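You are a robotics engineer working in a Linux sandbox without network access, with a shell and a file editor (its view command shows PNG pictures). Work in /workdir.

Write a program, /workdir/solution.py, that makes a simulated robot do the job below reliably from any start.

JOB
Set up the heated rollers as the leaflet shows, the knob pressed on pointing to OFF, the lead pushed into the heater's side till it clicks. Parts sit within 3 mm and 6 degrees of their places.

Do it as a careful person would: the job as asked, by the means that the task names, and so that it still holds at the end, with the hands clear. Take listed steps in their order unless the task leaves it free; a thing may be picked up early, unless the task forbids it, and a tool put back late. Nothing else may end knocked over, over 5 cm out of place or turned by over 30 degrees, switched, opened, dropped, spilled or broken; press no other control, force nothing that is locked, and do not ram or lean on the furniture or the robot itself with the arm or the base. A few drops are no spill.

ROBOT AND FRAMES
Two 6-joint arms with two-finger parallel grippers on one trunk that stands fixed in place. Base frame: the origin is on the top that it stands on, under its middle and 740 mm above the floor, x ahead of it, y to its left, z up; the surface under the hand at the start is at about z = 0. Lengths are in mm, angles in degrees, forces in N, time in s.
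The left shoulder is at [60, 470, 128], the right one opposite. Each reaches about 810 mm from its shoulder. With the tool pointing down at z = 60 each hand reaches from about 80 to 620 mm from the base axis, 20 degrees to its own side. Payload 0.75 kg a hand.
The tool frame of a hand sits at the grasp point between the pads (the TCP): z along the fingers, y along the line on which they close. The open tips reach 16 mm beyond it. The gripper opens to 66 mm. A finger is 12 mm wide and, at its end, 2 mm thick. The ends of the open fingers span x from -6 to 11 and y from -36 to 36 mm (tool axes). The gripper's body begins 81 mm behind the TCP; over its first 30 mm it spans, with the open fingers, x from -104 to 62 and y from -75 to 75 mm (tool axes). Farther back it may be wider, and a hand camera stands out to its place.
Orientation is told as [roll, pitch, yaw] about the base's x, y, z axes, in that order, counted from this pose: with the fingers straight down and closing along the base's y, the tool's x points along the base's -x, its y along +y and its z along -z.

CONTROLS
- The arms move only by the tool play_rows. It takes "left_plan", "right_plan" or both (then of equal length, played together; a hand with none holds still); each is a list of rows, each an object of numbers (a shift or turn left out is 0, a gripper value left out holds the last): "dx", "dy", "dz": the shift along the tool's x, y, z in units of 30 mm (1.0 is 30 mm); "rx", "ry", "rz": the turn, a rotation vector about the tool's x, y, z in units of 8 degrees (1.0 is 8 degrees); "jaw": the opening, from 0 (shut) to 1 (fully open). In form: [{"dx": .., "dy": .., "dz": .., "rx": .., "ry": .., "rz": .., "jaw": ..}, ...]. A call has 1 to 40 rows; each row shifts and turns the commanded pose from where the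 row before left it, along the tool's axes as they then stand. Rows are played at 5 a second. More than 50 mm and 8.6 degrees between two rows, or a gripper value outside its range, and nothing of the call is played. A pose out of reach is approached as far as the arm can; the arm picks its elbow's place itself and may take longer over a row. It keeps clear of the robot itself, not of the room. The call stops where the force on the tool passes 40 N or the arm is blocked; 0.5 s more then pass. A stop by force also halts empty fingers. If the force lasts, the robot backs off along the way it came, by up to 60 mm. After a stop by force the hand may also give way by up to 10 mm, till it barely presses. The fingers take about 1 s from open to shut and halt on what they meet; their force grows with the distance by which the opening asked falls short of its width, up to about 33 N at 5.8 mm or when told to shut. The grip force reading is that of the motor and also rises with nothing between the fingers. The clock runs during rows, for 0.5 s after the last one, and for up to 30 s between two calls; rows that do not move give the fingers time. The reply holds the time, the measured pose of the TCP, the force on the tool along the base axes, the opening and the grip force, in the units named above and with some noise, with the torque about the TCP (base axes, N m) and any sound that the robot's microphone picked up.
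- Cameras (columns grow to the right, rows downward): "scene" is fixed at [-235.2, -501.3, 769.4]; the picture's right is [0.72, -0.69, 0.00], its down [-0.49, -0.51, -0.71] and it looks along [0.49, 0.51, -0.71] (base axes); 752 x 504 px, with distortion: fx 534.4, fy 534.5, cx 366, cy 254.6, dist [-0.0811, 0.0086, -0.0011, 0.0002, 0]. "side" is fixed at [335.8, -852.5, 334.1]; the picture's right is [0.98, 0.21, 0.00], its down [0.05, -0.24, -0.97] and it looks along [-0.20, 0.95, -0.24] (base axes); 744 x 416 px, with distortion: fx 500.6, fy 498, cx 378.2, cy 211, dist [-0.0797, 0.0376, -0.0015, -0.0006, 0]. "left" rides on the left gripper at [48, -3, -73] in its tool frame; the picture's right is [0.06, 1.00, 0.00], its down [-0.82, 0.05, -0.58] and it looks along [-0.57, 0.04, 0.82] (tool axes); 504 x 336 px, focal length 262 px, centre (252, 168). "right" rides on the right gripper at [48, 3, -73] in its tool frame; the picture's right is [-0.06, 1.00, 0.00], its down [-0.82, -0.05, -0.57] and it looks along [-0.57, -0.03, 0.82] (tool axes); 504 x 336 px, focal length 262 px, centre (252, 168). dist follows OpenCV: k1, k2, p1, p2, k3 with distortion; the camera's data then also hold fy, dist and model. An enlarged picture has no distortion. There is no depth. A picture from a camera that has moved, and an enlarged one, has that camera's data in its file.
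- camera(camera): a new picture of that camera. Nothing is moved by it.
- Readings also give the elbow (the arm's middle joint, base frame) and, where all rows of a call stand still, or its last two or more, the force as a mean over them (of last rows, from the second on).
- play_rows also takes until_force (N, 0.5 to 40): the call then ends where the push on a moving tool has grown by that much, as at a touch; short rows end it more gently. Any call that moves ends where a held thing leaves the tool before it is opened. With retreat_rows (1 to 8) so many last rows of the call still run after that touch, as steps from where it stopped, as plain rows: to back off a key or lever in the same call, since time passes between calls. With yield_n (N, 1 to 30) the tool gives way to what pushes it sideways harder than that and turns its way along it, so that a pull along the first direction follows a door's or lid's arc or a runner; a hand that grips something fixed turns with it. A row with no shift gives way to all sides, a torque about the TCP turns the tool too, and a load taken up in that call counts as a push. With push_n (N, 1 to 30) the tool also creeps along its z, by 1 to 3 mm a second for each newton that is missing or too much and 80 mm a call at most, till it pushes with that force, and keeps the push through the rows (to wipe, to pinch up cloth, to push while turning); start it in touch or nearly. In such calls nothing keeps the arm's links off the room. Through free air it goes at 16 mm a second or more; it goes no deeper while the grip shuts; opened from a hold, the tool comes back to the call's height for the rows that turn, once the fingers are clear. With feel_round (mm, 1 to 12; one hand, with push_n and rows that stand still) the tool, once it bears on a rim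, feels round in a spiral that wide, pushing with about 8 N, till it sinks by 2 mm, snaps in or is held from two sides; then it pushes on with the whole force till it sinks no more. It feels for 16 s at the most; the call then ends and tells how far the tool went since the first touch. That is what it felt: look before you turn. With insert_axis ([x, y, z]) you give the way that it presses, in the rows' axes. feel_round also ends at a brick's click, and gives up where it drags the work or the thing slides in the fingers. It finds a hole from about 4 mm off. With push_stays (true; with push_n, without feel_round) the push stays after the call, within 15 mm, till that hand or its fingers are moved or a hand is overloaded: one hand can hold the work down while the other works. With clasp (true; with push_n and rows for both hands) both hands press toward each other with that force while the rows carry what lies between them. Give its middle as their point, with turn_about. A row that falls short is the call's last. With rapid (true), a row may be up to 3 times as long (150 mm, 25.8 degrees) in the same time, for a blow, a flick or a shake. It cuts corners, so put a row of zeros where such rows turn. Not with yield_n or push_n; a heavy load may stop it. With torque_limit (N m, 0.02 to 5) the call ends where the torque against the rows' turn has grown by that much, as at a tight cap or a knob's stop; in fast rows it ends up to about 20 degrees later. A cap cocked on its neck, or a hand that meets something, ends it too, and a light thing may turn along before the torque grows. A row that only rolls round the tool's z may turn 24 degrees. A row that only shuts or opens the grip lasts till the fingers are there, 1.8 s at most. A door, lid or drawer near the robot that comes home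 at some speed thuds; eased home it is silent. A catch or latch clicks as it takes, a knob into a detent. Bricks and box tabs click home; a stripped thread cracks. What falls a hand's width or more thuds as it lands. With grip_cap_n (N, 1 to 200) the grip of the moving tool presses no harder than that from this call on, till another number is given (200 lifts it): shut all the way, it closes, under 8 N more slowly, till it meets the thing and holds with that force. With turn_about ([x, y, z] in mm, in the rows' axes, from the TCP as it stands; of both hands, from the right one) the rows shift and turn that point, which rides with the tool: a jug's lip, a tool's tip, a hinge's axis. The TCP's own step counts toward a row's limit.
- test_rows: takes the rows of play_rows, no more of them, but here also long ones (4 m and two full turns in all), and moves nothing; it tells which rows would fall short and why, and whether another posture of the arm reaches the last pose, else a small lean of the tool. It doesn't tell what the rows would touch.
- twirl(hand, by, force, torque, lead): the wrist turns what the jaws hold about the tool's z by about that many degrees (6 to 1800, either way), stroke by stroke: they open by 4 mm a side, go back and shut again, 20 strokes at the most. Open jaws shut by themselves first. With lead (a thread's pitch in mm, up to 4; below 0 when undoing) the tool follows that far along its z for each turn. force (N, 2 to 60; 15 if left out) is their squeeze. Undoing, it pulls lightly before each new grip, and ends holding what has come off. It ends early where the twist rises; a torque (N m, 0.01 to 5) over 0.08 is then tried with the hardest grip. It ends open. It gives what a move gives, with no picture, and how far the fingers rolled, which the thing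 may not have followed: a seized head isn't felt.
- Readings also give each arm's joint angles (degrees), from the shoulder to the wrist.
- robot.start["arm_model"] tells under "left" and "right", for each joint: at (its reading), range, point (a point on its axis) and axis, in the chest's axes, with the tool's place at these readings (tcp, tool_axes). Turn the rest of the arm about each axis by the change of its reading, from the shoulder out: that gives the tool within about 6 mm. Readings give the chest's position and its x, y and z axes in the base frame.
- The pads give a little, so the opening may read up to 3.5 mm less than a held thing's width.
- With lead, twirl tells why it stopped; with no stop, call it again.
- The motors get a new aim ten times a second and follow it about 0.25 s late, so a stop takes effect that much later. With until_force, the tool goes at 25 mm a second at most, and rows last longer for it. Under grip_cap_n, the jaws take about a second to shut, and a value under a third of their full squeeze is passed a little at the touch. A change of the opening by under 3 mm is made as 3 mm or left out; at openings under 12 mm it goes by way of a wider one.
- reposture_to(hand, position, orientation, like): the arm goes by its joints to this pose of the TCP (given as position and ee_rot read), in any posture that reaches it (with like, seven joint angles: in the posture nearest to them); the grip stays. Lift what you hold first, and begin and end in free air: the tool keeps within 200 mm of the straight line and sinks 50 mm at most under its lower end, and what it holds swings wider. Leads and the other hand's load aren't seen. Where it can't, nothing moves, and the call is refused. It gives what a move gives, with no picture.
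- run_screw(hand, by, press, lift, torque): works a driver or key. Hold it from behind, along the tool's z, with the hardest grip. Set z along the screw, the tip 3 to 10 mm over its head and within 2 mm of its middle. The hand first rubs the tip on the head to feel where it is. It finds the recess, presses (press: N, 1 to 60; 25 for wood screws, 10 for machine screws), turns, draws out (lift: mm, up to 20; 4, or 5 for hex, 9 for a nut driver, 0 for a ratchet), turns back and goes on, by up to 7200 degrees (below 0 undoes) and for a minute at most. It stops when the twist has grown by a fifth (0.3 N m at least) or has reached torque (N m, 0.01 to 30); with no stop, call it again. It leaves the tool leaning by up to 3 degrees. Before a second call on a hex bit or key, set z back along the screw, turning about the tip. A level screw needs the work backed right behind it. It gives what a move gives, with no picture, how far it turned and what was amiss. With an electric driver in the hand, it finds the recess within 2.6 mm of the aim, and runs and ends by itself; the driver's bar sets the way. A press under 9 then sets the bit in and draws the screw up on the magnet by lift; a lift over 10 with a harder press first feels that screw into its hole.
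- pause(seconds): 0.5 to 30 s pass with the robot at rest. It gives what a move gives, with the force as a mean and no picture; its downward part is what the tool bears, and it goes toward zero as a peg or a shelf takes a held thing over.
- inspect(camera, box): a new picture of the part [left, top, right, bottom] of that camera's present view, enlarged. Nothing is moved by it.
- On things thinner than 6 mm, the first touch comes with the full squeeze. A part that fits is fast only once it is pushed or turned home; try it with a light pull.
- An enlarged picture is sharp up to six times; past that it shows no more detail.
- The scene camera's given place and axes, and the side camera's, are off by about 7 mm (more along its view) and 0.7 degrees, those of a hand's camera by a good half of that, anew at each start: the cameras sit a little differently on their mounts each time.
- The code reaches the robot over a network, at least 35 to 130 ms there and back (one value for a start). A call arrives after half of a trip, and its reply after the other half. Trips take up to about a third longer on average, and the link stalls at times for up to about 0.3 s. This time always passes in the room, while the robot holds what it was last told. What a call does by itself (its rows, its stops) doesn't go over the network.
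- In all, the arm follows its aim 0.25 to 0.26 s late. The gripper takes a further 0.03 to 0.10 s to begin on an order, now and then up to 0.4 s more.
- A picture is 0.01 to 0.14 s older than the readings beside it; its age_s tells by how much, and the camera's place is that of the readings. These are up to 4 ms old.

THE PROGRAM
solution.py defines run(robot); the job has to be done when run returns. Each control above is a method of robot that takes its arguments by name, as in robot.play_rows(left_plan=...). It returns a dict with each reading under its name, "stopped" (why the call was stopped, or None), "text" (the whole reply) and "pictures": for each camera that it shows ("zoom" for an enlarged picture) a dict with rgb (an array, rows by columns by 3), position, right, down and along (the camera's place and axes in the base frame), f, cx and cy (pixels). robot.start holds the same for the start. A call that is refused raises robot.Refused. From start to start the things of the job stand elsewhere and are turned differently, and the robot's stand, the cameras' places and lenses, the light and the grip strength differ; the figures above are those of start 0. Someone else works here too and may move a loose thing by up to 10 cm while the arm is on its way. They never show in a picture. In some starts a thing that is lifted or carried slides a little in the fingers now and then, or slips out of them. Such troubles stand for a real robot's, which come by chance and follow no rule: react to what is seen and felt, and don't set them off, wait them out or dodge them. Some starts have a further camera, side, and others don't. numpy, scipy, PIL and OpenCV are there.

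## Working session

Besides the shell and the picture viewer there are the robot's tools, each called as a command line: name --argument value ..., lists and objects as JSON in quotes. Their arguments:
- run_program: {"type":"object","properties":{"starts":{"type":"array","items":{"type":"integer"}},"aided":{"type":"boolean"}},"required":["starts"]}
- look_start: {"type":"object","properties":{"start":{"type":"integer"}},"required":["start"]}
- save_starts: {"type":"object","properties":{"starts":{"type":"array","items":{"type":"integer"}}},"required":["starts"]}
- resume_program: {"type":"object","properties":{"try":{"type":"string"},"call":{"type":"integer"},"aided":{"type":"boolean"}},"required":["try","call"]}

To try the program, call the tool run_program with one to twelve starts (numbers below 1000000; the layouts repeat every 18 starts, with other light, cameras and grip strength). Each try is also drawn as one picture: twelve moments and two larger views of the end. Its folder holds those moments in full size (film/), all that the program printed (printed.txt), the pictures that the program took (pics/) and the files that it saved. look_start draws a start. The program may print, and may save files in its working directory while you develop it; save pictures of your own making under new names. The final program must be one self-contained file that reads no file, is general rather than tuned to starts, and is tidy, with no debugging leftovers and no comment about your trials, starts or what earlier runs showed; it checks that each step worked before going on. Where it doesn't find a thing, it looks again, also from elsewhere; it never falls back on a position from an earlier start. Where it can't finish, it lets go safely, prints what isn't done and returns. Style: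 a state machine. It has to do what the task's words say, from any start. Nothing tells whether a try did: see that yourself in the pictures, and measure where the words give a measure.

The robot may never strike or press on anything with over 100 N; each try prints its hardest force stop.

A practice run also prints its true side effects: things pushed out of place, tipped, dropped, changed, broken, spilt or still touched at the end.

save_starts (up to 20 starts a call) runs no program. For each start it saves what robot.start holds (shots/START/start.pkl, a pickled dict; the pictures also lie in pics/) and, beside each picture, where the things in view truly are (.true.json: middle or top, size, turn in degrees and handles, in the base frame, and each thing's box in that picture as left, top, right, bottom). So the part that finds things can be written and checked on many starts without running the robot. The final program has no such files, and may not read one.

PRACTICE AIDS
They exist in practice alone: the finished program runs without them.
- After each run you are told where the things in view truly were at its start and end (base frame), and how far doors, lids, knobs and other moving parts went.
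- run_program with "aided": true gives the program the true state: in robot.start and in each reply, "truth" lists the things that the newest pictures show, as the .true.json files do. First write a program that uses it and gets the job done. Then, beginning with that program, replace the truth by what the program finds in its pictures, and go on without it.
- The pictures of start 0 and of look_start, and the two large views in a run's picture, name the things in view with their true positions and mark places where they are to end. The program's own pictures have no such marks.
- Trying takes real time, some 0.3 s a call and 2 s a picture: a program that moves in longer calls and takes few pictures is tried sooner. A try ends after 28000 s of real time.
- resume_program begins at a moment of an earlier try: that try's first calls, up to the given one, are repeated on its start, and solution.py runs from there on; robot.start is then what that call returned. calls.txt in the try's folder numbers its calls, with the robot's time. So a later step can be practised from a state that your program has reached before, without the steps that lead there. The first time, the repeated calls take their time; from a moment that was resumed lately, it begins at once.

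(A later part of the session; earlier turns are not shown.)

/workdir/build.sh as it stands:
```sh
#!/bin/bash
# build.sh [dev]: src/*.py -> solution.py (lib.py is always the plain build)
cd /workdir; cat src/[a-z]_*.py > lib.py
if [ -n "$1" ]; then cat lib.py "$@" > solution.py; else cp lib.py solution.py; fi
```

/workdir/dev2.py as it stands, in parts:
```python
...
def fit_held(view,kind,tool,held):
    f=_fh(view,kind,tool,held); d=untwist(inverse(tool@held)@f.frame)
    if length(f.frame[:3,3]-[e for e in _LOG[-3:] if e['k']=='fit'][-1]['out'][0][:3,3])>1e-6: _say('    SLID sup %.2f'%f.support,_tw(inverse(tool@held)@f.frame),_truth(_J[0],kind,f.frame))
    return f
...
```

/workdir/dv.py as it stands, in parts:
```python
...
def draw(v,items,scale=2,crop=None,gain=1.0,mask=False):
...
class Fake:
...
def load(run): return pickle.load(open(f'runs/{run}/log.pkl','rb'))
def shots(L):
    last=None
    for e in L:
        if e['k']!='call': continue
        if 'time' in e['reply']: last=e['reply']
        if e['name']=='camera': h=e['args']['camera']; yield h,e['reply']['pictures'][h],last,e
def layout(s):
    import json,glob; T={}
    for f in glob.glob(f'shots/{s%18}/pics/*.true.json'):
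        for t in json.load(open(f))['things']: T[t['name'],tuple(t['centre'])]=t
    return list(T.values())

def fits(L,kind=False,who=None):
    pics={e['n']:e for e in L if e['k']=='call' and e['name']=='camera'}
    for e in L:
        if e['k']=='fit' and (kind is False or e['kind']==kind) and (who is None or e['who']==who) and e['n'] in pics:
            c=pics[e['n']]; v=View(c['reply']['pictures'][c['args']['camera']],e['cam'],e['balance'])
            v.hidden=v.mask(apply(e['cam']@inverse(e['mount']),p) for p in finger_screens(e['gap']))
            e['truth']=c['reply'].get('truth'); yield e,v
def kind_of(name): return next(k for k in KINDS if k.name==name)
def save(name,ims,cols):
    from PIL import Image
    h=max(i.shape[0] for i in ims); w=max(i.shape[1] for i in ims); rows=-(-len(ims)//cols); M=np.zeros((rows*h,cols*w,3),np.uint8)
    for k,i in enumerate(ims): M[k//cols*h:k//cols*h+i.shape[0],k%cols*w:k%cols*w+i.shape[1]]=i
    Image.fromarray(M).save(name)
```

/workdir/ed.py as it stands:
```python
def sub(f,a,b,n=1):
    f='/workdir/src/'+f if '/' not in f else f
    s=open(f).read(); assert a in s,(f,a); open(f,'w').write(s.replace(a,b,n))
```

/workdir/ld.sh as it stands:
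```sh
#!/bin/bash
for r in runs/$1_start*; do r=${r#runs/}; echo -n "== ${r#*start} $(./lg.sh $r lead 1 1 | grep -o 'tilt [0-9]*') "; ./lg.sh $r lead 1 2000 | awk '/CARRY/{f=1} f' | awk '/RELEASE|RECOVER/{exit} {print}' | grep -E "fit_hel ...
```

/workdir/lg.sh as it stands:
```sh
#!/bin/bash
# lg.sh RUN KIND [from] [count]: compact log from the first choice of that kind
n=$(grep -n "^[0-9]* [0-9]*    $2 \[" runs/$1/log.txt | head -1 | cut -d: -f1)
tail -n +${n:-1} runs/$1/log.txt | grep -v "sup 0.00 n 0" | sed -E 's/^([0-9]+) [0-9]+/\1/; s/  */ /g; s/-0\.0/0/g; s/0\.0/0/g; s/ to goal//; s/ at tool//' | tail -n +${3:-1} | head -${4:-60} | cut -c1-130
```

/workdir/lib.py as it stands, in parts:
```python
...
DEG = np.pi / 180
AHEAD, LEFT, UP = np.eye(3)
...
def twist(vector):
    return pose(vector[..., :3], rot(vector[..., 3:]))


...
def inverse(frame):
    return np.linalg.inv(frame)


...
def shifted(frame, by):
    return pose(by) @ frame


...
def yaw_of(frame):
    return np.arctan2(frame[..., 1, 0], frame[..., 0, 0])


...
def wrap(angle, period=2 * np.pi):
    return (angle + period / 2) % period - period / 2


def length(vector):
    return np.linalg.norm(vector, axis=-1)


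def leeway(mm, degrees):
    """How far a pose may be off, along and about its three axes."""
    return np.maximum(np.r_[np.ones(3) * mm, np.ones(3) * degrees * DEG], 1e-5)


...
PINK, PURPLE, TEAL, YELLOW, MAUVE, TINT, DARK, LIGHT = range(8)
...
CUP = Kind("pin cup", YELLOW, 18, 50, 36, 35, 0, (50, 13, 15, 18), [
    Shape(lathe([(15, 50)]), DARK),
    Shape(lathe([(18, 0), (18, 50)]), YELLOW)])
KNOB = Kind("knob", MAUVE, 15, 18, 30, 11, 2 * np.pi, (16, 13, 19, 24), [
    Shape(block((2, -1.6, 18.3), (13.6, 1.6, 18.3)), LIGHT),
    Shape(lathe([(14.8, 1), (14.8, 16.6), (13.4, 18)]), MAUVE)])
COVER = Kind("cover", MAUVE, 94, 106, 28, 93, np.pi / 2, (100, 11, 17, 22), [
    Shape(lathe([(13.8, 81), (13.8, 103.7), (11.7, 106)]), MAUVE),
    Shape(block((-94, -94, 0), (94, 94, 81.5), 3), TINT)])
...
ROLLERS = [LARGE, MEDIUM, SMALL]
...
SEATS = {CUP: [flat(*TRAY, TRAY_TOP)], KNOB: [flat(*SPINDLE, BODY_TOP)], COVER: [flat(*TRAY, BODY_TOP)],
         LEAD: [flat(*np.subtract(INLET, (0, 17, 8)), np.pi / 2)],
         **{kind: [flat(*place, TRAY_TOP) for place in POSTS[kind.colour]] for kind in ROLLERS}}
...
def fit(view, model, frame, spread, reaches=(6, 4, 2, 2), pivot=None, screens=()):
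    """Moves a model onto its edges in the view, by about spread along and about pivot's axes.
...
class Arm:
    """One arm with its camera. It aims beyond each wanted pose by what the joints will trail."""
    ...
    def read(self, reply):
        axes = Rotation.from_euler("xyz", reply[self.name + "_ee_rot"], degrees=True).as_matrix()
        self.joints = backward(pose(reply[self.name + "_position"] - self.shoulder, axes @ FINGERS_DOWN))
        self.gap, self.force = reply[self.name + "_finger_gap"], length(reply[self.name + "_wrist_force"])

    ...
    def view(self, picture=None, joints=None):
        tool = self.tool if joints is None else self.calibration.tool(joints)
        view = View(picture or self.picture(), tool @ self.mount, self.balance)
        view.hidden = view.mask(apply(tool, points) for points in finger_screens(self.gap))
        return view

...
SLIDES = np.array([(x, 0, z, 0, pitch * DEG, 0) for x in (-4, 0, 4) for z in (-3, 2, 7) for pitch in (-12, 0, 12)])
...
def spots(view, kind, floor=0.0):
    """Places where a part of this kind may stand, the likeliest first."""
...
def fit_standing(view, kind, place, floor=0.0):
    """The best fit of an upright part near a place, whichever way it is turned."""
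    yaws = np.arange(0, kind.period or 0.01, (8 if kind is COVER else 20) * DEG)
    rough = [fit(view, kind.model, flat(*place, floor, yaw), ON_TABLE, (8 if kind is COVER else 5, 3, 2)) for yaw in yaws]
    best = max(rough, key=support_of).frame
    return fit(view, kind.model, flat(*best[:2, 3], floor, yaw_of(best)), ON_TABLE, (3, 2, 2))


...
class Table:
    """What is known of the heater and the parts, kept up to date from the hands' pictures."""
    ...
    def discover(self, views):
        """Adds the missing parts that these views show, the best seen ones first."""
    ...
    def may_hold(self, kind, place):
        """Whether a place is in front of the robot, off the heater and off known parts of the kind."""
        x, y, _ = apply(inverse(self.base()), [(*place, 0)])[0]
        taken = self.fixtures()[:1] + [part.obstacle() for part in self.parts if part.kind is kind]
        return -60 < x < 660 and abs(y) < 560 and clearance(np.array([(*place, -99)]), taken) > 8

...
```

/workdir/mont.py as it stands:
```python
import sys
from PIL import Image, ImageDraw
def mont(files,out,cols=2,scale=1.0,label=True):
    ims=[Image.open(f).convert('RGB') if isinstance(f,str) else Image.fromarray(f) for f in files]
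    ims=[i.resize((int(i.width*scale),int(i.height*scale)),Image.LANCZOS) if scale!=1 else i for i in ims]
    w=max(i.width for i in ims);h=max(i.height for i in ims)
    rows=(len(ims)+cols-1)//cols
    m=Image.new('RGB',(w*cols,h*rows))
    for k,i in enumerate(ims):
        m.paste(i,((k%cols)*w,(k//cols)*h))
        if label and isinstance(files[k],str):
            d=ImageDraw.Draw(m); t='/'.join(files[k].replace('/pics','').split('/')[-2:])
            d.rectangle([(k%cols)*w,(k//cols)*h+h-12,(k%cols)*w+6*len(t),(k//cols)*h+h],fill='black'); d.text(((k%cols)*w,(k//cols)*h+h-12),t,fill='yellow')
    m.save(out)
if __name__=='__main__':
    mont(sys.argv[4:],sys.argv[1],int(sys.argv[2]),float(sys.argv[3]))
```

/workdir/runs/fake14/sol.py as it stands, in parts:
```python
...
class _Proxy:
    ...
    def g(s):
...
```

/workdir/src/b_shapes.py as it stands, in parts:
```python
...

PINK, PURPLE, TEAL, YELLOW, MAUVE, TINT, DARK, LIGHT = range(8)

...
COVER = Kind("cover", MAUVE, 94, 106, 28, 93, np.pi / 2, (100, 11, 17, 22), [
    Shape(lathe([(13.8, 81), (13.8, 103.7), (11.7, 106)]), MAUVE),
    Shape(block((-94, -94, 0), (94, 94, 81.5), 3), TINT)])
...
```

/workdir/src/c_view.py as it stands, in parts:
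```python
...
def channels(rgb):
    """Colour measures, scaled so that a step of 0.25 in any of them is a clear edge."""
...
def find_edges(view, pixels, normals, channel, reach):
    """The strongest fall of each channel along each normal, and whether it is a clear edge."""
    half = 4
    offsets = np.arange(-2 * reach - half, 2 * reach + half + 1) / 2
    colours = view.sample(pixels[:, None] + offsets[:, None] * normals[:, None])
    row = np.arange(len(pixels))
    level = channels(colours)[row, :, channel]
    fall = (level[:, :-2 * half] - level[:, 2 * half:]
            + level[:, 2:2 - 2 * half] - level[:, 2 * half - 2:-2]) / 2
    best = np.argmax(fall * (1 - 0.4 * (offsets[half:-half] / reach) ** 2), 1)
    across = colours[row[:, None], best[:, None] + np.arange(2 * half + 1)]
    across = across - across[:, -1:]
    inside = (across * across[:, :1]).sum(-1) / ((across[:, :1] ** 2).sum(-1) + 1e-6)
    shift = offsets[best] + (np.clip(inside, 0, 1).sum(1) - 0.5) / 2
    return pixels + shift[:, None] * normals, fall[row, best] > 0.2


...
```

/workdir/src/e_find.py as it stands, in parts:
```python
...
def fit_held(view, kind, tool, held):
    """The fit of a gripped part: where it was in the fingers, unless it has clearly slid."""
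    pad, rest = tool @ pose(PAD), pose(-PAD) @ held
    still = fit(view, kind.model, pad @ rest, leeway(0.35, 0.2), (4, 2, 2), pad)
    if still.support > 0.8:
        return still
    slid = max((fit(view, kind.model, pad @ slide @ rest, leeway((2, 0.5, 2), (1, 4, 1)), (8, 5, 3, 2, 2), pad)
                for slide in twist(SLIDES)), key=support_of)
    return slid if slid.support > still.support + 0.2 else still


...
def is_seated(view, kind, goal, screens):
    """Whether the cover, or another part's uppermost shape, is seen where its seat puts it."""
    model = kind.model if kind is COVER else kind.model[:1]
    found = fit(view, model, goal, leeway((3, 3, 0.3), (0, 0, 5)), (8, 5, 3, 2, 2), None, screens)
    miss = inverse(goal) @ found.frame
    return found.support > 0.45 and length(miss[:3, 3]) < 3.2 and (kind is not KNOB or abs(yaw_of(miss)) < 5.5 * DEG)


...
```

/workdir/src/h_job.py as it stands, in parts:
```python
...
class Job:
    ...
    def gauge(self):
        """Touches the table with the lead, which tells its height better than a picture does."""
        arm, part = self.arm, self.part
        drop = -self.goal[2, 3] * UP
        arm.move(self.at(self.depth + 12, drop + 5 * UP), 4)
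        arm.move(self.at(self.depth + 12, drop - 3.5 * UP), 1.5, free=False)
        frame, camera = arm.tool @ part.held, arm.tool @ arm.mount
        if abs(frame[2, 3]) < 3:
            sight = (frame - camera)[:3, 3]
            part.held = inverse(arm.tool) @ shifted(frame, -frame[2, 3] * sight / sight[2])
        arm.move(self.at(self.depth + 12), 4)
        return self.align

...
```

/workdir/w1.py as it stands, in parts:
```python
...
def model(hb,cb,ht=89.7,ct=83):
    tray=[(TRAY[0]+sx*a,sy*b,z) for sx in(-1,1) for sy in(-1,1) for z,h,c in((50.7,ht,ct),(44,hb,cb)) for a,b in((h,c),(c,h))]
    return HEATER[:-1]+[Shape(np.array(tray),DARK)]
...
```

View /workdir/v/a.png

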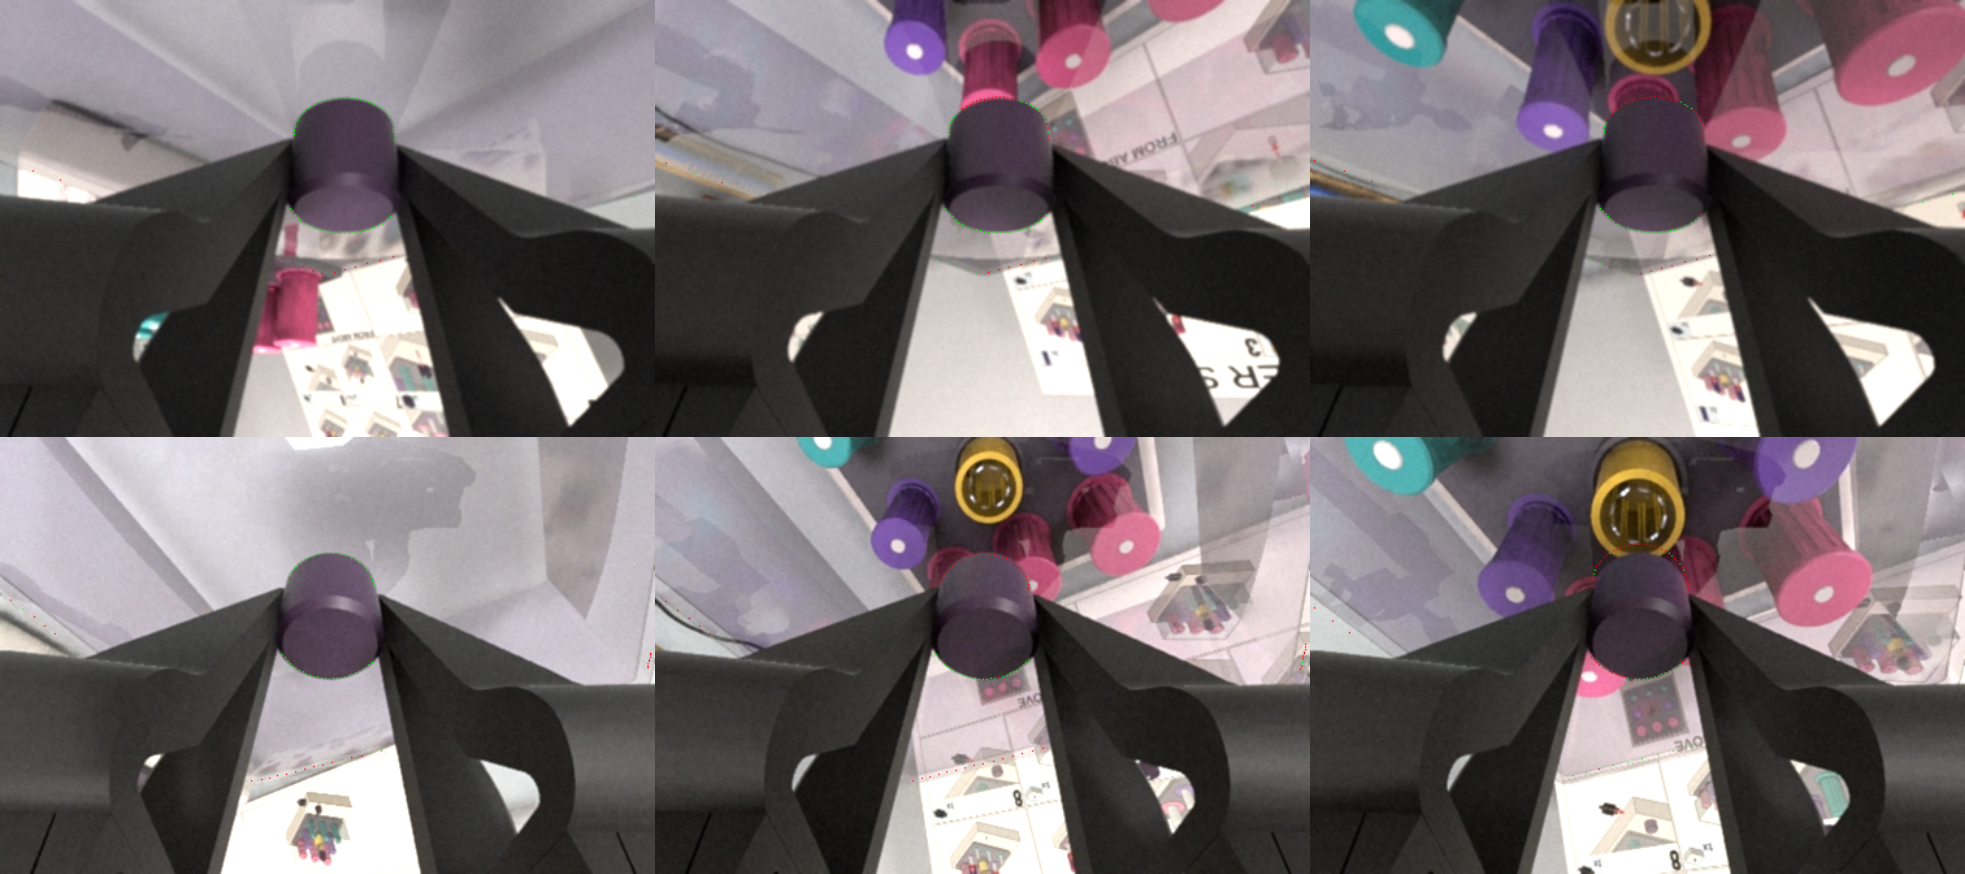

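```bash
cd /workdir && cat > y1.py <<'E'
from dv import *
K=pickle.load(open('v/coverheld.pkl','rb'))
res={}
for name,ch in (('mauve',MAUVE),('dark',DARK)):
    COVER.model[0]=COVER.model[0]._replace(channel=ch); R=[]
    for run,i,e,v in K:
        if i>3: continue
        pad=e['pivot']; rest=inverse(pad)@e['frame']
        still=fit(v,COVER.model,e['frame'],leeway(.35,.2),(4,2,2),pad)
        slid=max((fit(v,COVER.model,pad@s@rest,leeway((2,.5,2),(1,4,1)),(8,5,3,2,2),pad) for s in twist(SLIDES)),key=support_of)
        R.append((still.support,slid.support,length((slid.frame-e['frame'])[:3,3])))
        if slid.support>still.support+.17: print(name,run,i,np.array(R[-1]))
    R=np.array(R); print(name,np.percentile(R[:,0],[5,10,25,50,75]))
E
OMP_NUM_THREADS=1 python y1.py
```

```text
mauve 014_start12 2 [0.05 0.58 7.59]
mauve 014_start2 2 [0.41 0.61 1.14]
mauve 014_start6 3 [0.37 0.55 2.91]
mauve 014_start7 1 [0.47 0.94 2.97]
mauve 015_start23 1 [0.77 0.96 2.85]
mauve 015_start28 1 [0.09 0.87 3.92]
mauve 015_start29 1 [0.59 0.79 1.55]
mauve 015_start29 2 [0.36 0.56 2.63]
mauve 015_start32 2 [0.12 0.58 4.24]
mauve 015_start34 1 [0.66 0.9  3.49]
mauve 017_start37 2 [0.32 0.58 8.87]
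mauve 017_start37 3 [ 0.39  0.57 11.51]
mauve [0.36 0.37 0.46 0.61 0.75]
dark 014_start12 2 [0.03 0.52 6.79]
dark 014_start7 1 [0.5  0.95 2.92]
dark 015_start23 1 [0.44 0.96 2.94]
dark 015_start28 1 [0.08 0.88 3.81]
dark 015_start29 1 [0.61 0.82 1.47]
dark 015_start29 2 [0.4  0.61 2.65]
dark 015_start32 2 [0.15 0.64 3.63]
dark 015_start34 1 [0.68 0.91 3.54]
dark 017_start37 2 [0.34 0.56 6.04]
dark [0.37 0.42 0.49 0.57 0.76]
```

```bash
cd /workdir && cat > y1.py <<'E'
from dv import *
import lib
K=pickle.load(open('v/coverheld.pkl','rb'))
ch0=lib.channels
for gain in (1.0,1.6):
    def ch(rgb):
        l=np.log(rgb+10); return np.concatenate([ch0(rgb),-gain*length(l-l[:,:2].mean(1,keepdims=True))[...,None]],-1)
    lib.channels=ch
    COVER.model[0]=COVER.model[0]._replace(channel=8); R=[]
    for run,i,e,v in K:
        if i>3: continue
        pad=e['pivot']; rest=inverse(pad)@e['frame']
        still=fit(v,COVER.model,e['frame'],leeway(.35,.2),(4,2,2),pad)
        slid=max((fit(v,COVER.model,pad@s@rest,leeway((2,.5,2),(1,4,1)),(8,5,3,2,2),pad) for s in twist(SLIDES)),key=support_of)
        R.append((still.support,slid.support,length((slid.frame-e['frame'])[:3,3])))
        if slid.support>still.support+.17: print(gain,run,i,np.array(R[-1]))
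    R=np.array(R); print(gain,np.percentile(R[:,0],[5,10,25,50,75]))
E
OMP_NUM_THREADS=1 python y1.py
```

```text
1.0 014_start12 2 [0.17 0.93 5.52]
1.0 014_start6 3 [0.76 0.94 3.16]
1.0 014_start7 1 [0.5  0.95 2.92]
1.0 015_start23 1 [0.41 0.95 2.78]
1.0 015_start28 1 [0.09 0.92 3.8 ]
1.0 015_start29 1 [0.66 0.88 1.43]
1.0 015_start32 2 [0.16 0.88 3.87]
1.0 015_start34 1 [0.69 0.91 2.46]
1.0 017_start37 1 [0.72 0.92 3.91]
1.0 017_start37 3 [0.53 0.94 8.13]
1.0 [0.5  0.69 0.76 0.8  0.88]
1.6 014_start12 2 [0.18 0.93 5.52]
1.6 014_start6 3 [0.76 0.94 3.16]
1.6 014_start7 1 [0.51 0.95 2.91]
1.6 015_start23 1 [0.41 0.95 2.78]
1.6 015_start28 1 [0.1  0.92 3.8 ]
1.6 015_start29 1 [0.71 0.92 1.38]
1.6 015_start32 2 [0.19 0.88 4.27]
1.6 015_start34 1 [0.69 0.91 2.46]
1.6 017_start37 1 [0.72 0.92 3.91]
1.6 017_start37 3 [0.51 0.94 7.95]
1.6 [0.51 0.69 0.77 0.81 0.88]
```

```bash
cd /workdir && python - <<'E'
from ed import sub
sub('b_shapes.py','PINK, PURPLE, TEAL, YELLOW, MAUVE, TINT, DARK, LIGHT = range(8)','PINK, PURPLE, TEAL, YELLOW, MAUVE, TINT, DARK, LIGHT, ANY_COLOUR = range(9)')
sub('b_shapes.py','(11.7, 106)]), MAUVE)','(11.7, 106)]), ANY_COLOUR)')
sub('c_view.py','''    level = channels(colours)[row, :, channel]
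''','''    likeness = -length(np.log((colours + 10) / (colours[:, :1] + 10)))
    level = np.dstack([channels(colours), likeness])[row, :, channel]
''')
sub('h_job.py','drop - 3.5 * UP','drop - 4 * UP')
sub('h_job.py','if abs(frame[2, 3]) < 3:','if abs(frame[2, 3]) < 4:')
E
./build.sh; grep -H -A0 "FORGET" runs/01[457]_*/log.txt | sed 's/runs\///; s/\/log.txt//' | cut -c1-80; grep -H "HEARD" runs/01[457]_*/log.txt | grep -v "snap\|stopped in\|out of reach" | sed 's/runs\///; s/\/log.txt//' | cut -c1-150 | sed -E 's/.*HEARD//' | sort | uniq -c; cat t7.py | head -30
```

```text
014_start0:417 626     FORGET knob [-107.0 10.0 127.0]
--
014_start12:207 350     FORGET medium roller [-57.6 -263.2 0.0]
--
014_start12:207 350     FORGET medium roller [-57.6 -263.2 0.0]
--
014_start12:269 436     FORGET small roller [105.0 -345.4 0.0]
--
014_start12:269 436     FORGET small roller [105.0 -345.4 0.0]
--
014_start6:319 493     FORGET knob [-218.7 191.7 0.0]
--
014_start6:319 493     FORGET knob [-218.7 191.7 0.0]
--
015_start22:81 161     FORGET large roller [-210.1 -143.4 0.0]
015_start22:81 161     FORGET large roller [-210.1 -143.4 0.0]
--
015_start22:205 322     FORGET medium roller [-252.8 -250.3 0.0]
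--
015_start22:205 322     FORGET medium roller [-252.8 -250.3 0.0]
--
015_start22:348 508     FORGET cover [32.5 375.1 0.0]
--
015_start23:337 507     FORGET cover [4.1 248.7 0.0]
--
015_start23:337 507     FORGET cover [4.1 248.7 0.0]
--
015_start23:468 706     FORGET lead [-123.5 -293.9 0.0]
--
015_start26:50 127     FORGET pin cup [-230.4 -59.5 0.0]
--
015_start26:50 127     FORGET pin cup [-230.4 -59.5 0.0]
--
015_start32:50 123     FORGET pin cup [-172.8 -87.1 0.0]
--
015_start32:50 123     FORGET pin cup [-172.8 -87.1 0.0]
--
015_start33:78 157     FORGET large roller [-207.8 9.2 0.0]
015_start33:78 157     FORGET large roller [-207.8 9.2 0.0]
--
017_start35:110 201     FORGET large roller [55.9 -148.8 0.0]
--
017_start35:110 201     FORGET large roller [55.9 -148.8 0.0]
--
017_start36:76 144     FORGET large roller [88.7 -203.3 0.0]
--
017_start36:76 144     FORGET large roller [88.7 -203.3 0.0]
      1  ['stops so far: 1, the hardest at 40 N'] None
     73  ['stops so far: 2, the hardest at 40 N'] None
from dv import *
import time
OUT=pickle.load(open('v/survey.pkl','rb')); R=[]; t0=time.time()
for s,(VV,T) in OUT.items():
    for k in KINDS:
        TT=[f for n,f in T if n==k.name]
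        for vi,v in enumerate(VV):
            for p in spots(v,k):
                if abs(p[1])>460 or p[0]>260 or (abs(p[0])<130 and abs(p[1])<102): continue
                f=fit_standing(v,k,p); d=[length(f.frame[:2,3]-t[:2,3]) for t in TT]; i=int(np.argmin(d))
                m=fit(v,k.model[:1],f.frame,leeway(0,0),(2,))
                R.append((KINDS.index(k),s,vi,i,d[i],abs(wrap(yaw_of(f.frame)-yaw_of(TT[i])-np.pi/2,k.period or .001))/DEG,f.support,f.seen,f.count,m.support,m.seen,length(f.frame[:3,3]-v.frame[:3,3]),*f.frame[:2,3],yaw_of(f.frame)))
print(time.time()-t0); R=np.array(R); np.save('v/det.npy',R)
for i,k in enumerate(KINDS):
    r=R[R[:,0]==i]; g=r[r[:,4]<22]; b=r[r[:,4]>=22]
    best=np.array([max(g[(g[:,1]==s)&(g[:,3]==j)],key=lambda x:x[6]*min(1,x[7]*2),default=np.zeros(15)) for s in OUT for j in range(sum(n==k.name for n,f in OUT[s][1]))])
    print(k.name,len(g),'best sup',np.sort(best[:,6])[:5],'err',np.sort(best[:,4])[-3:],'yaw',np.sort(best[:,5])[-3:],'all',np.percentile(g[:,6],[0,10,50]),'mark',np.percentile(g[:,9],[0,10,50]),'false',len(b))
    print(b[np.argsort(-b[:,6])][:3,[1,2,4,6,7,8,9,11,12,13]]); print(g[g[:,5]>10][:,[1,2,5,6,7,9,11]][:6])
```

```bash
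cd /workdir && cat > disc.py <<'E'
from dv import *
import glob
# disc.py GLOB : replays discover() on the logged survey pictures, and is_seated on the check pictures
for d in sorted(glob.glob('runs/'+sys.argv[1])):
    run=d[5:]; st,L=load(run); S=[e for e in L if e['k']=='state' and e['name']=='search'][0]
    arms={h:Arm(Fake(st),h) for h in('left','right')}
    for a,dd,c in zip(arms.values(),S['snap']['arms'],S['snap']['cal']): a.__dict__.update(dd); a.calibration.values=c[0]
    V=[]
    for h,p,l,e in shots(L):
        if e['n']<=S['n']: arms[h].read(l); V.append(arms[h].view(p))
    T=layout(int(run.split('start')[1])); H=np.array([t['centre'] for t in T if t['name']=='roller heater'][0])[:2]
    c=[t for t in T if t['name']=='clear cover'][0]; t=Table(list(arms.values())); good=[];bad=[]
    for v in V:
        for place in spots(v,COVER):
            if t.may_hold(COVER,place):
                f=fit_standing(v,COVER,place); dd=length(f.frame[:2,3]+H-c['centre'][:2]); y=abs(wrap(yaw_of(f.frame)-c['yaw']*DEG,np.pi/2))/DEG
                if f.seen>.25 and f.count>50: (good if dd<15 and y<6 else bad).append((round(float(f.support),2),int(dd),int(y)))
    seat=[(round(float(fit(v,COVER.model,e['frame'],e['spread'],e['reaches'],None,e['screens']).support),2),round(float(e['out'][2]),2)) for e,v in fits(L,'cover','is_seated')]
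    print(run[4:],sorted(g[0] for g in good)[::-1][:3],'bad',sorted(bad)[::-1][:2],'seat',seat[:2])
E
OMP_NUM_THREADS=1 python disc.py '015_*' > /tmp/a.txt & OMP_NUM_THREADS=1 python disc.py '017_*' > /tmp/b.txt; wait; cat /tmp/a.txt /tmp/b.txt
```

```text
start18 [0.99, 0.99, 0.97] bad [(0.33, 17, 0)] seat [(0.64, 0.7)]
start22 [0.98, 0.73] bad [(0.28, 489, 20)] seat [(0.79, 0.78), (0.76, 0.76)]
start23 [0.97, 0.94, 0.82] bad [(0.45, 28, 1)] seat [(0.77, 0.79)]
start26 [0.96, 0.94, 0.91] bad [(0.39, 19, 0)] seat [(0.72, 0.75)]
start28 [0.93, 0.9, 0.78] bad [(0.33, 343, 4)] seat [(0.77, 0.88)]
start29 [0.94] bad [] seat [(0.81, 0.87)]
start32 [0.96, 0.92, 0.92] bad [] seat [(0.75, 0.77)]
start33 [0.94, 0.93] bad [] seat [(0.8, 0.81)]
start34 [0.94, 0.88, 0.84] bad [(0.26, 576, 30)] seat [(0.78, 0.79)]
start35 [0.98, 0.93] bad [(0.4, 176, 29)] seat [(0.82, 0.86)]
start16 [0.98, 0.97, 0.83] bad [(0.29, 576, 30)] seat [(0.86, 0.85)]
start17 [0.99, 0.97] bad [] seat [(0.79, 0.87)]
start32 [0.99, 0.93, 0.92] bad [] seat [(0.79, 0.77)]
start35 [0.98, 0.93] bad [(0.4, 176, 29)] seat [(0.75, 0.84)]
start36 [0.98, 0.95, 0.93] bad [(0.31, 25, 0)] seat [(0.66, 0.68)]
start37 [1.0, 0.99, 0.89] bad [(0.28, 69, 0)] seat [(0.78, 0.78)]
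start41 [0.98, 0.9, 0.85] bad [] seat [(0.73, 0.75)]
start44 [0.94, 0.93, 0.88] bad [(0.37, 22, 0)] seat [(0.7, 0.74)]
start49 [0.98, 0.88, 0.79] bad [] seat [(0.74, 0.79)]
start50 [0.96, 0.96, 0.95] bad [] seat [(0.77, 0.8)]
```

```bash
cd /workdir && ./lg.sh 015_start22 cover 1 200 | grep -B9 -A22 "not seen" | cut -c1-120; echo; ./lg.sh 015_start29 "medium roller" 1 200 | grep -B22 "does not go" | cut -c1-120
```

```text
370 push [0.4 -0.8 1.0] lag [0.4 -0.8 1.0] rot [-0.3 -0.2 -0.1] F [3.6 -6.9 9.4] 
370 LOWER
371 push [0.4 -0.8 1.0] lag [0.4 -0.8 2.5] rot [-0.3 -0.2 -0.1] F [2.4 -5.0 7.4] 
372 fit_held cover sup 0.73 seen 0.41 [0 -0.1 -0.1 0 0 0] T-me [0.8 -0.3 -0.9] tilt 0 yaw 0
372 sight_heater sup 0.54 n 74 [0.1 -0.2 0.2 0 0.3 -0.1]
372 RELEASE
373 push [0.4 -1.0 1.0] lag [0.1 0 0.1] rot [0 0 0] F [-3.4 4.3 -1.7] 
376 CHECK
377 is_seated cover sup 0.78 seen 0.50 [0.8 4.9 0.3 0 0 0.2] T-me [0.2 -5.9 -0.3] tilt 0 yaw -0
377 SETBACK Setback('the cover is not seen in its place')
377 RECOVER
380 sight_parts cover sup 0.75 seen 0.49 [0.5 5.8 0.1 0.1 0 0.3] T-me [0.3 -6.1 -1.0] tilt 0 yaw -0
380 SEARCH
380 CHOOSE
380 cover [28.9 4.9 44.9] seat 0 left cost 0.6 tilt 15 q [-59.1 24.7 71.9 1.9 69.4 1.8]
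380 APPROACH
383 sight_parts cover sup 0.65 seen 0.90 [-0.5 -3.0 -0.9 1.2 0.3 -0.8] T-me [0.4 -1.8 0] tilt 0 yaw 1
385 sight_parts cover sup 0.65 seen 0.61 [0.6 -2.9 0.2 -0.3 -0.2 0.6] T-me [0.2 -0.2 -1.1] tilt 0 yaw -0
385 GRIP
390 gap 27.0 33.2
390 WITHDRAW
391 push [-1.1 0.7 4.0] lag [-1.6 1.9 -3.6] rot [0.3 0.4 0.1] F [2.1 -2.4 -7.2] 
392 push [-2.7 2.8 10.8] lag [-1.6 2.1 -1.3] rot [0.2 0.4 0] F [0.1 0 -6.0] 
393 push [-4.4 4.0 17.0] lag [-1.7 1.2 -1.7] rot [0 0.3 -0.1] F [-0.5 0.4 -5.1] 
394 CARRY
395 mv [-1.7 -0.6 80.3] lag [-1.7 -0.6 -2.7]
396 fit_held cover sup 0.44 seen 0.53 [0.1 -0.3 0.4 0 0 0] T-me [-0.4 0.2 0.3] tilt 0 yaw 0
396 sight_heater sup 0.91 n 115 [0.9 -0.1 0.4 0 0.1 0.1]
397 mv [-1.8 0 81.5] lag [-1.8 0 -1.9]
397 ALIGN
398 mv [1.1 -0.5 22.9] lag [1.1 -0.5 -1.1]
399 fit_held cover sup 0.46 seen 0.53 [0 0 0.1 0 0 0] T-me [-0.4 0.4 0] tilt 0 yaw -0

169 sight_heater sup 0.95 n 277 [0.1 0.3 0.4 -0.1 0.1 0]
169 sight_heater sup 0.96 n 280 [0 0 0 0 0 0]
170 mv [1.2 1.0 74.6] lag [1.2 1.0 -0.7]
170 ALIGN
171 mv [-0.5 0 56.8] lag [-0.5 0 0.8]
172 fit_held medium roller sup 0.75 seen 0.68 [-0.2 0.1 0.4 0.1 0 0] T-me [-1.2 0.1 1.9] tilt 0 yaw 0
172 sight_heater sup 0.95 n 175 [-0.2 0.3 0.4 -0.1 0 0.1]
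173 mv [-0.5 -0.4 48.0] lag [-0.5 -0.4 1.0]
174 mv [0.7 -1.0 44.8] lag [0.7 -1.0 1.3]
175 mv [1.1 -0.6 45.0] lag [1.1 -0.6 1.5]
176 mv [-1.5 -0.2 42.0] lag [-1.5 -0.2 -1.5]
177 mv [0.1 0.4 41.7] lag [0.1 0.4 -1.8]
177 ENTER
178 push [0.9 0.3 32.0] lag [0.9 0.3 2.0] rot [0.1 -0.2 0.1] F [7.5 -10.1 1.5] 
178 LOWER
179 push [0.6 -0.1 -0.9] lag [0.6 -0.1 0.6] rot [-0.1 0.2 0.2] F [1.2 -0.8 2.1] 
180 fit_held medium roller sup 0.41 seen 0.67 [0 -0.1 0.1 0 0 0] T-me [-0.7 0.2 1.9] tilt 0 yaw 0
180 SLID sup 0.64 [3.4 3.7 4.9 1.1 -1.2 0.1] T-me [3.4 0.3 -3.0] tilt 0 yaw 0
180 sight_heater sup 1.00 n 59 [-0.2 -0.5 0.4 -0.1 0.1 0]
181 push [-2.2 -0.4 2.8] lag [-2.2 -0.4 7.8] rot [-0.4 0.1 -0.3] F [2.2 -2.8 6.7] 
182 fit_held medium roller sup 0.54 seen 0.68 [0.4 -0.1 0.2 0 0.1 0] T-me [2.8 0.3 -2.9] tilt 0 yaw 0
182 sight_heater sup 1.00 n 86 [-0.1 0 0.1 -0.1 0 0.1]
182 SETBACK Setback('the medium roller does not go down into its place')
```

```bash
cd /workdir && cat > y1.py <<'E'
from dv import *
import glob,collections
R=collections.defaultdict(list)
for d in sorted(glob.glob('runs/01[57]_start*')):
    run=d[5:]; st,L=load(run)
    for e,v in fits(L,False,'is_seated'):
        k=kind_of(e['kind']) if e['kind'] else None
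        if k is None:
            xy=e['frame'][:2,3]; k=min((CUP,*ROLLERS,KNOB),key=lambda k:min(length(s[:2,3]-xy) for s in SEATS[k]))
        f=fit(v,k.model if k is COVER else k.model[:1],e['frame'],e['spread'],e['reaches'],None,e['screens'])
        R[k.name].append((f.support,length((f.frame-e['frame'])[:3,3])))
        if run=='015_start22' and e['n']==377: save('v/a.png',[draw(v,[(k.model,f.frame)],2),draw(v,[(k.model,e['frame'])],2)],2); print(f.frame[:3,3])
for k,r in R.items(): r=np.array(r); print(k,len(r),'sup',np.sort(r[:,0])[:3],'miss',np.sort(r[:,1])[-6:])
E
OMP_NUM_THREADS=1 python y1.py; grep -E "^37[0-9] " runs/015_start22/log.txt | grep sight_h
```

```text
[28.84  4.89 44.35]
pin cup 20 sup [0.95 0.98 1.  ] miss [0.86 0.92 0.92 0.98 1.04 1.04]
large roller 60 sup [1. 1. 1.] miss [0.99 0.99 1.01 1.02 1.07 1.19]
medium roller 40 sup [1. 1. 1.] miss [0.8  0.8  0.87 0.88 0.89 1.11]
small roller 60 sup [1. 1. 1.] miss [0.89 0.9  0.92 0.93 0.96 1.11]
cover 21 sup [0.64 0.66 0.7 ] miss [1.07 1.11 1.12 1.45 4.98 5.5 ]
372 536     sight_heater sup 0.54 n 74 at tool [0.1 -0.2 0.2 -0.0 0.3 -0.1]
377 544     sight_heater sup 0.00 n 0 at tool [0.0 0.0 0.0 0.0 0.0 0.0]
```

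View /workdir/v/a.png

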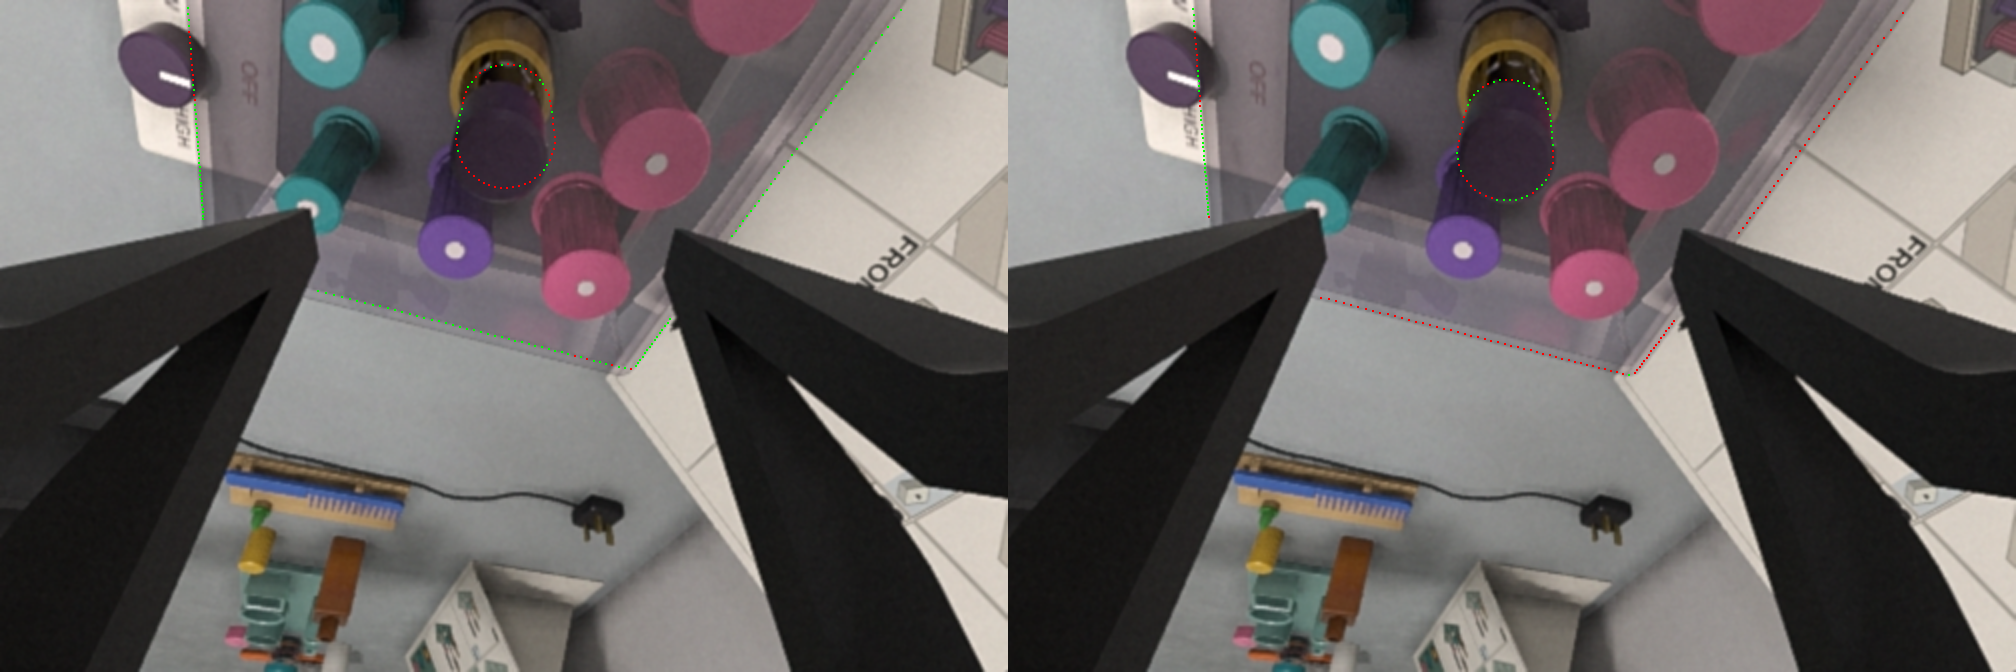

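```bash
cd /workdir && cat > y1.py <<'E'
from dv import *
import glob,collections
R=collections.defaultdict(list)
for d in sorted(glob.glob('runs/01[457]_start*')):
    run=d[5:]; st,L=load(run); c=0
    for e,v in fits(L,False,'is_seated'):
        xy=e['frame'][:3,3]; k=min((CUP,*ROLLERS,KNOB,COVER),key=lambda k:min(length(s[:3,3]-xy) for s in SEATS[k]))
        c+=k is COVER
        if k is KNOB or c>2: continue
        for reaches in ((3,2,2),(4,3,2,2)):
            row=[]
            for sh in ((0,0,0),(5,0,0),(-5,0,0),(0,5,0),(0,-5,0),(0,0,-6)):
                g=shifted(e['frame'],sh); f=fit(v,k.model if k is COVER else k.model[:1],g,e['spread'],reaches,None,e['screens'])
                row.append((f.support,length((f.frame-g)[:3,3])))
            R[k.name if k is COVER else 'other',reaches].append(row)
for k,r in R.items(): r=np.array(r); print(k,len(r),'sup',np.sort(r[:,0,0])[:4],'miss',np.sort(r[:,0,1])[-4:],'accept',((r[...,0]>.45)&(r[...,1]<3.2)).mean(0))
E
OMP_NUM_THREADS=1 python y1.py
```

```text
('other', (3, 2, 2)) 261 sup [0.95 0.98 1.   1.  ] miss [1.07 1.11 1.13 1.19] accept [1.   0.   0.   0.   0.   0.31]
('other', (4, 3, 2, 2)) 261 sup [0.95 0.98 1.   1.  ] miss [1.08 1.11 1.12 1.19] accept [1.   0.   0.   0.   0.   0.31]
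('cover', (3, 2, 2)) 30 sup [0.54 0.6  0.64 0.66] miss [1.37 1.42 1.43 1.47] accept [1.   0.67 0.93 0.87 0.17 0.97]
('cover', (4, 3, 2, 2)) 30 sup [0.59 0.6  0.64 0.66] miss [1.39 1.42 1.45 1.47] accept [1.   0.5  0.93 0.87 0.1  0.97]
```

```bash
cd /workdir && cat > y1.py <<'E'
from dv import *
import glob,collections
R=collections.defaultdict(list)
for d in sorted(glob.glob('runs/01[457]_start*')):
    run=d[5:]; st,L=load(run); c=0
    for e,v in fits(L,'cover','is_seated'):
        c+=1
        if c>2: continue
        for nm,model,reaches in (('handle',COVER.model[:1],(3,2,2)),('handle',COVER.model[:1],(5,3,2,2)),('full',COVER.model,(4,3,2,2))):
            row=[]
            for sh in ((0,0,0),(4,0,-3),(-4,0,-3),(0,4,-3),(0,-4,-3)):
                g=shifted(e['frame'],sh); f=fit(v,model,g,e['spread'],reaches,None,e['screens'])
                row.append((f.support,length((f.frame-g)[:3,3])))
            R[nm,reaches].append(row)
for k,r in R.items(): r=np.array(r); print(k,len(r),'sup',np.sort(r[:,0,0])[:4],'miss',np.sort(r[:,0,1])[-4:],'accept',((r[...,0]>.45)&(r[...,1]<2.3)).mean(0))
E
OMP_NUM_THREADS=1 python y1.py
```

```text
('handle', (3, 2, 2)) 21 sup [0.23 0.27 0.28 0.32] miss [1.15 1.27 1.34 1.52] accept [0.67 0.1  0.   0.   0.19]
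('handle', (5, 3, 2, 2)) 21 sup [0.28 0.3  0.32 0.34] miss [1.3  1.35 1.88 2.15] accept [0.67 0.1  0.   0.   0.19]
('full', (4, 3, 2, 2)) 21 sup [0.64 0.66 0.7  0.72] miss [1.11 1.12 1.42 1.45] accept [1.   0.86 0.19 0.14 0.76]
```

```bash
cd /workdir && for g in 2 3; do sed -i -E "s/likeness = -([0-9.]+ \* )?length/likeness = -$g * length/" src/c_view.py; ./build.sh; OMP_NUM_THREADS=1 python y1.py; done
```

```text
('handle', (3, 2, 2)) 21 sup [0.49 0.5  0.5  0.55] miss [1.1  1.15 1.27 1.5 ] accept [1.   0.19 0.   0.   0.24]
('handle', (5, 3, 2, 2)) 21 sup [0.5  0.5  0.56 0.61] miss [1.11 1.14 1.28 1.93] accept [1.   0.14 0.   0.   0.19]
('full', (4, 3, 2, 2)) 21 sup [0.72 0.72 0.72 0.74] miss [1.08 1.1  1.41 1.43] accept [1.   0.86 0.19 0.1  0.76]
('handle', (3, 2, 2)) 21 sup [0.56 0.59 0.6  0.61] miss [1.09 1.1  1.12 1.31] accept [1.   0.29 0.   0.   0.29]
('handle', (5, 3, 2, 2)) 21 sup [0.59 0.6  0.61 0.68] miss [1.09 1.11 1.26 1.9 ] accept [1.   0.19 0.   0.   0.19]
('full', (4, 3, 2, 2)) 21 sup [0.72 0.72 0.73 0.75] miss [1.08 1.09 1.4  1.42] accept [1.   0.81 0.19 0.1  0.81]
```

```bash
cd /workdir && python - <<'E'
from ed import sub
sub('e_find.py','''    """Whether the cover, or another part's uppermost shape, is seen where its seat puts it."""
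    model = kind.model if kind is COVER else kind.model[:1]
    found = fit(view, model, goal, leeway((3, 3, 0.3), (0, 0, 5)), (8, 5, 3, 2, 2), None, screens)
    miss = inverse(goal) @ found.frame
    return found.support > 0.45 and length(miss[:3, 3]) < 3.2 and''','''    """Whether a part's uppermost shape is seen where its seat puts it."""
    found = fit(view, kind.model[:1], goal, leeway((3, 3, 0.3), (0, 0, 5)), (3, 2, 2), None, screens)
    miss = inverse(goal) @ found.frame
    return found.support > 0.42 and length(miss[:3, 3]) < 2.6 and''')
sub('e_find.py','''    return slid if slid.support > still.support + 0.2 else still''','''    return slid if slid.support - still.support > max(0.2, (1 - still.support) / 2) else still''')
E
./build.sh; cat > y1.py <<'E'
from dv import *
K=pickle.load(open('v/coverheld.pkl','rb')); R=[]
for run,i,e,v in K:
    if i>4: continue
    f=fit_held(v,COVER,e['tool'],inverse(e['tool'])@e['frame']); d=length((f.frame-e['frame'])[:3,3]); R.append(f.support)
    if d>1.2: print(run,i,round(f.support,2),round(d,1))
print(np.percentile(R,[0,5,50]))
E
OMP_NUM_THREADS=1 python y1.py & OMP_NUM_THREADS=1 python disc.py '017_*' | cut -d' ' -f1-8; wait; ./build.sh dev.py dev2.py
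```

```text
014_start1 1 0.82 1.2
014_start12 2 0.92 5.5
014_start3 1 0.82 1.4
014_start7 1 0.95 2.9
015_start23 1 0.95 2.8
015_start28 1 0.91 4.3
015_start29 1 0.92 1.4
015_start32 1 0.92 1.3
015_start32 2 0.9 4.3
015_start34 1 0.91 2.5
017_start37 3 0.92 8.4
017_start37 4 0.93 5.7
017_start50 1 0.83 1.2
[0.67 0.71 0.84]
start16 [0.98, 0.97, 0.83] bad [(0.3, 576, 30)]
start17 [0.99, 0.97] bad [(0.26, 271, 28)] seat
start32 [0.99, 0.93, 0.92] bad [] seat [(0.8,
start35 [0.98, 0.93] bad [(0.43, 176, 29), (0.25,
start36 [0.98, 0.95, 0.93] bad [] seat [(0.73,
start37 [1.0, 0.99, 0.89] bad [(0.3, 70, 0)]
start41 [0.98, 0.89, 0.86] bad [] seat [(0.75,
start44 [0.94, 0.93, 0.89] bad [(0.4, 21, 0)]
start49 [0.98, 0.88, 0.79] bad [(0.3, 526, 35)]
start50 [0.96, 0.96, 0.95] bad [] seat [(0.8,
```

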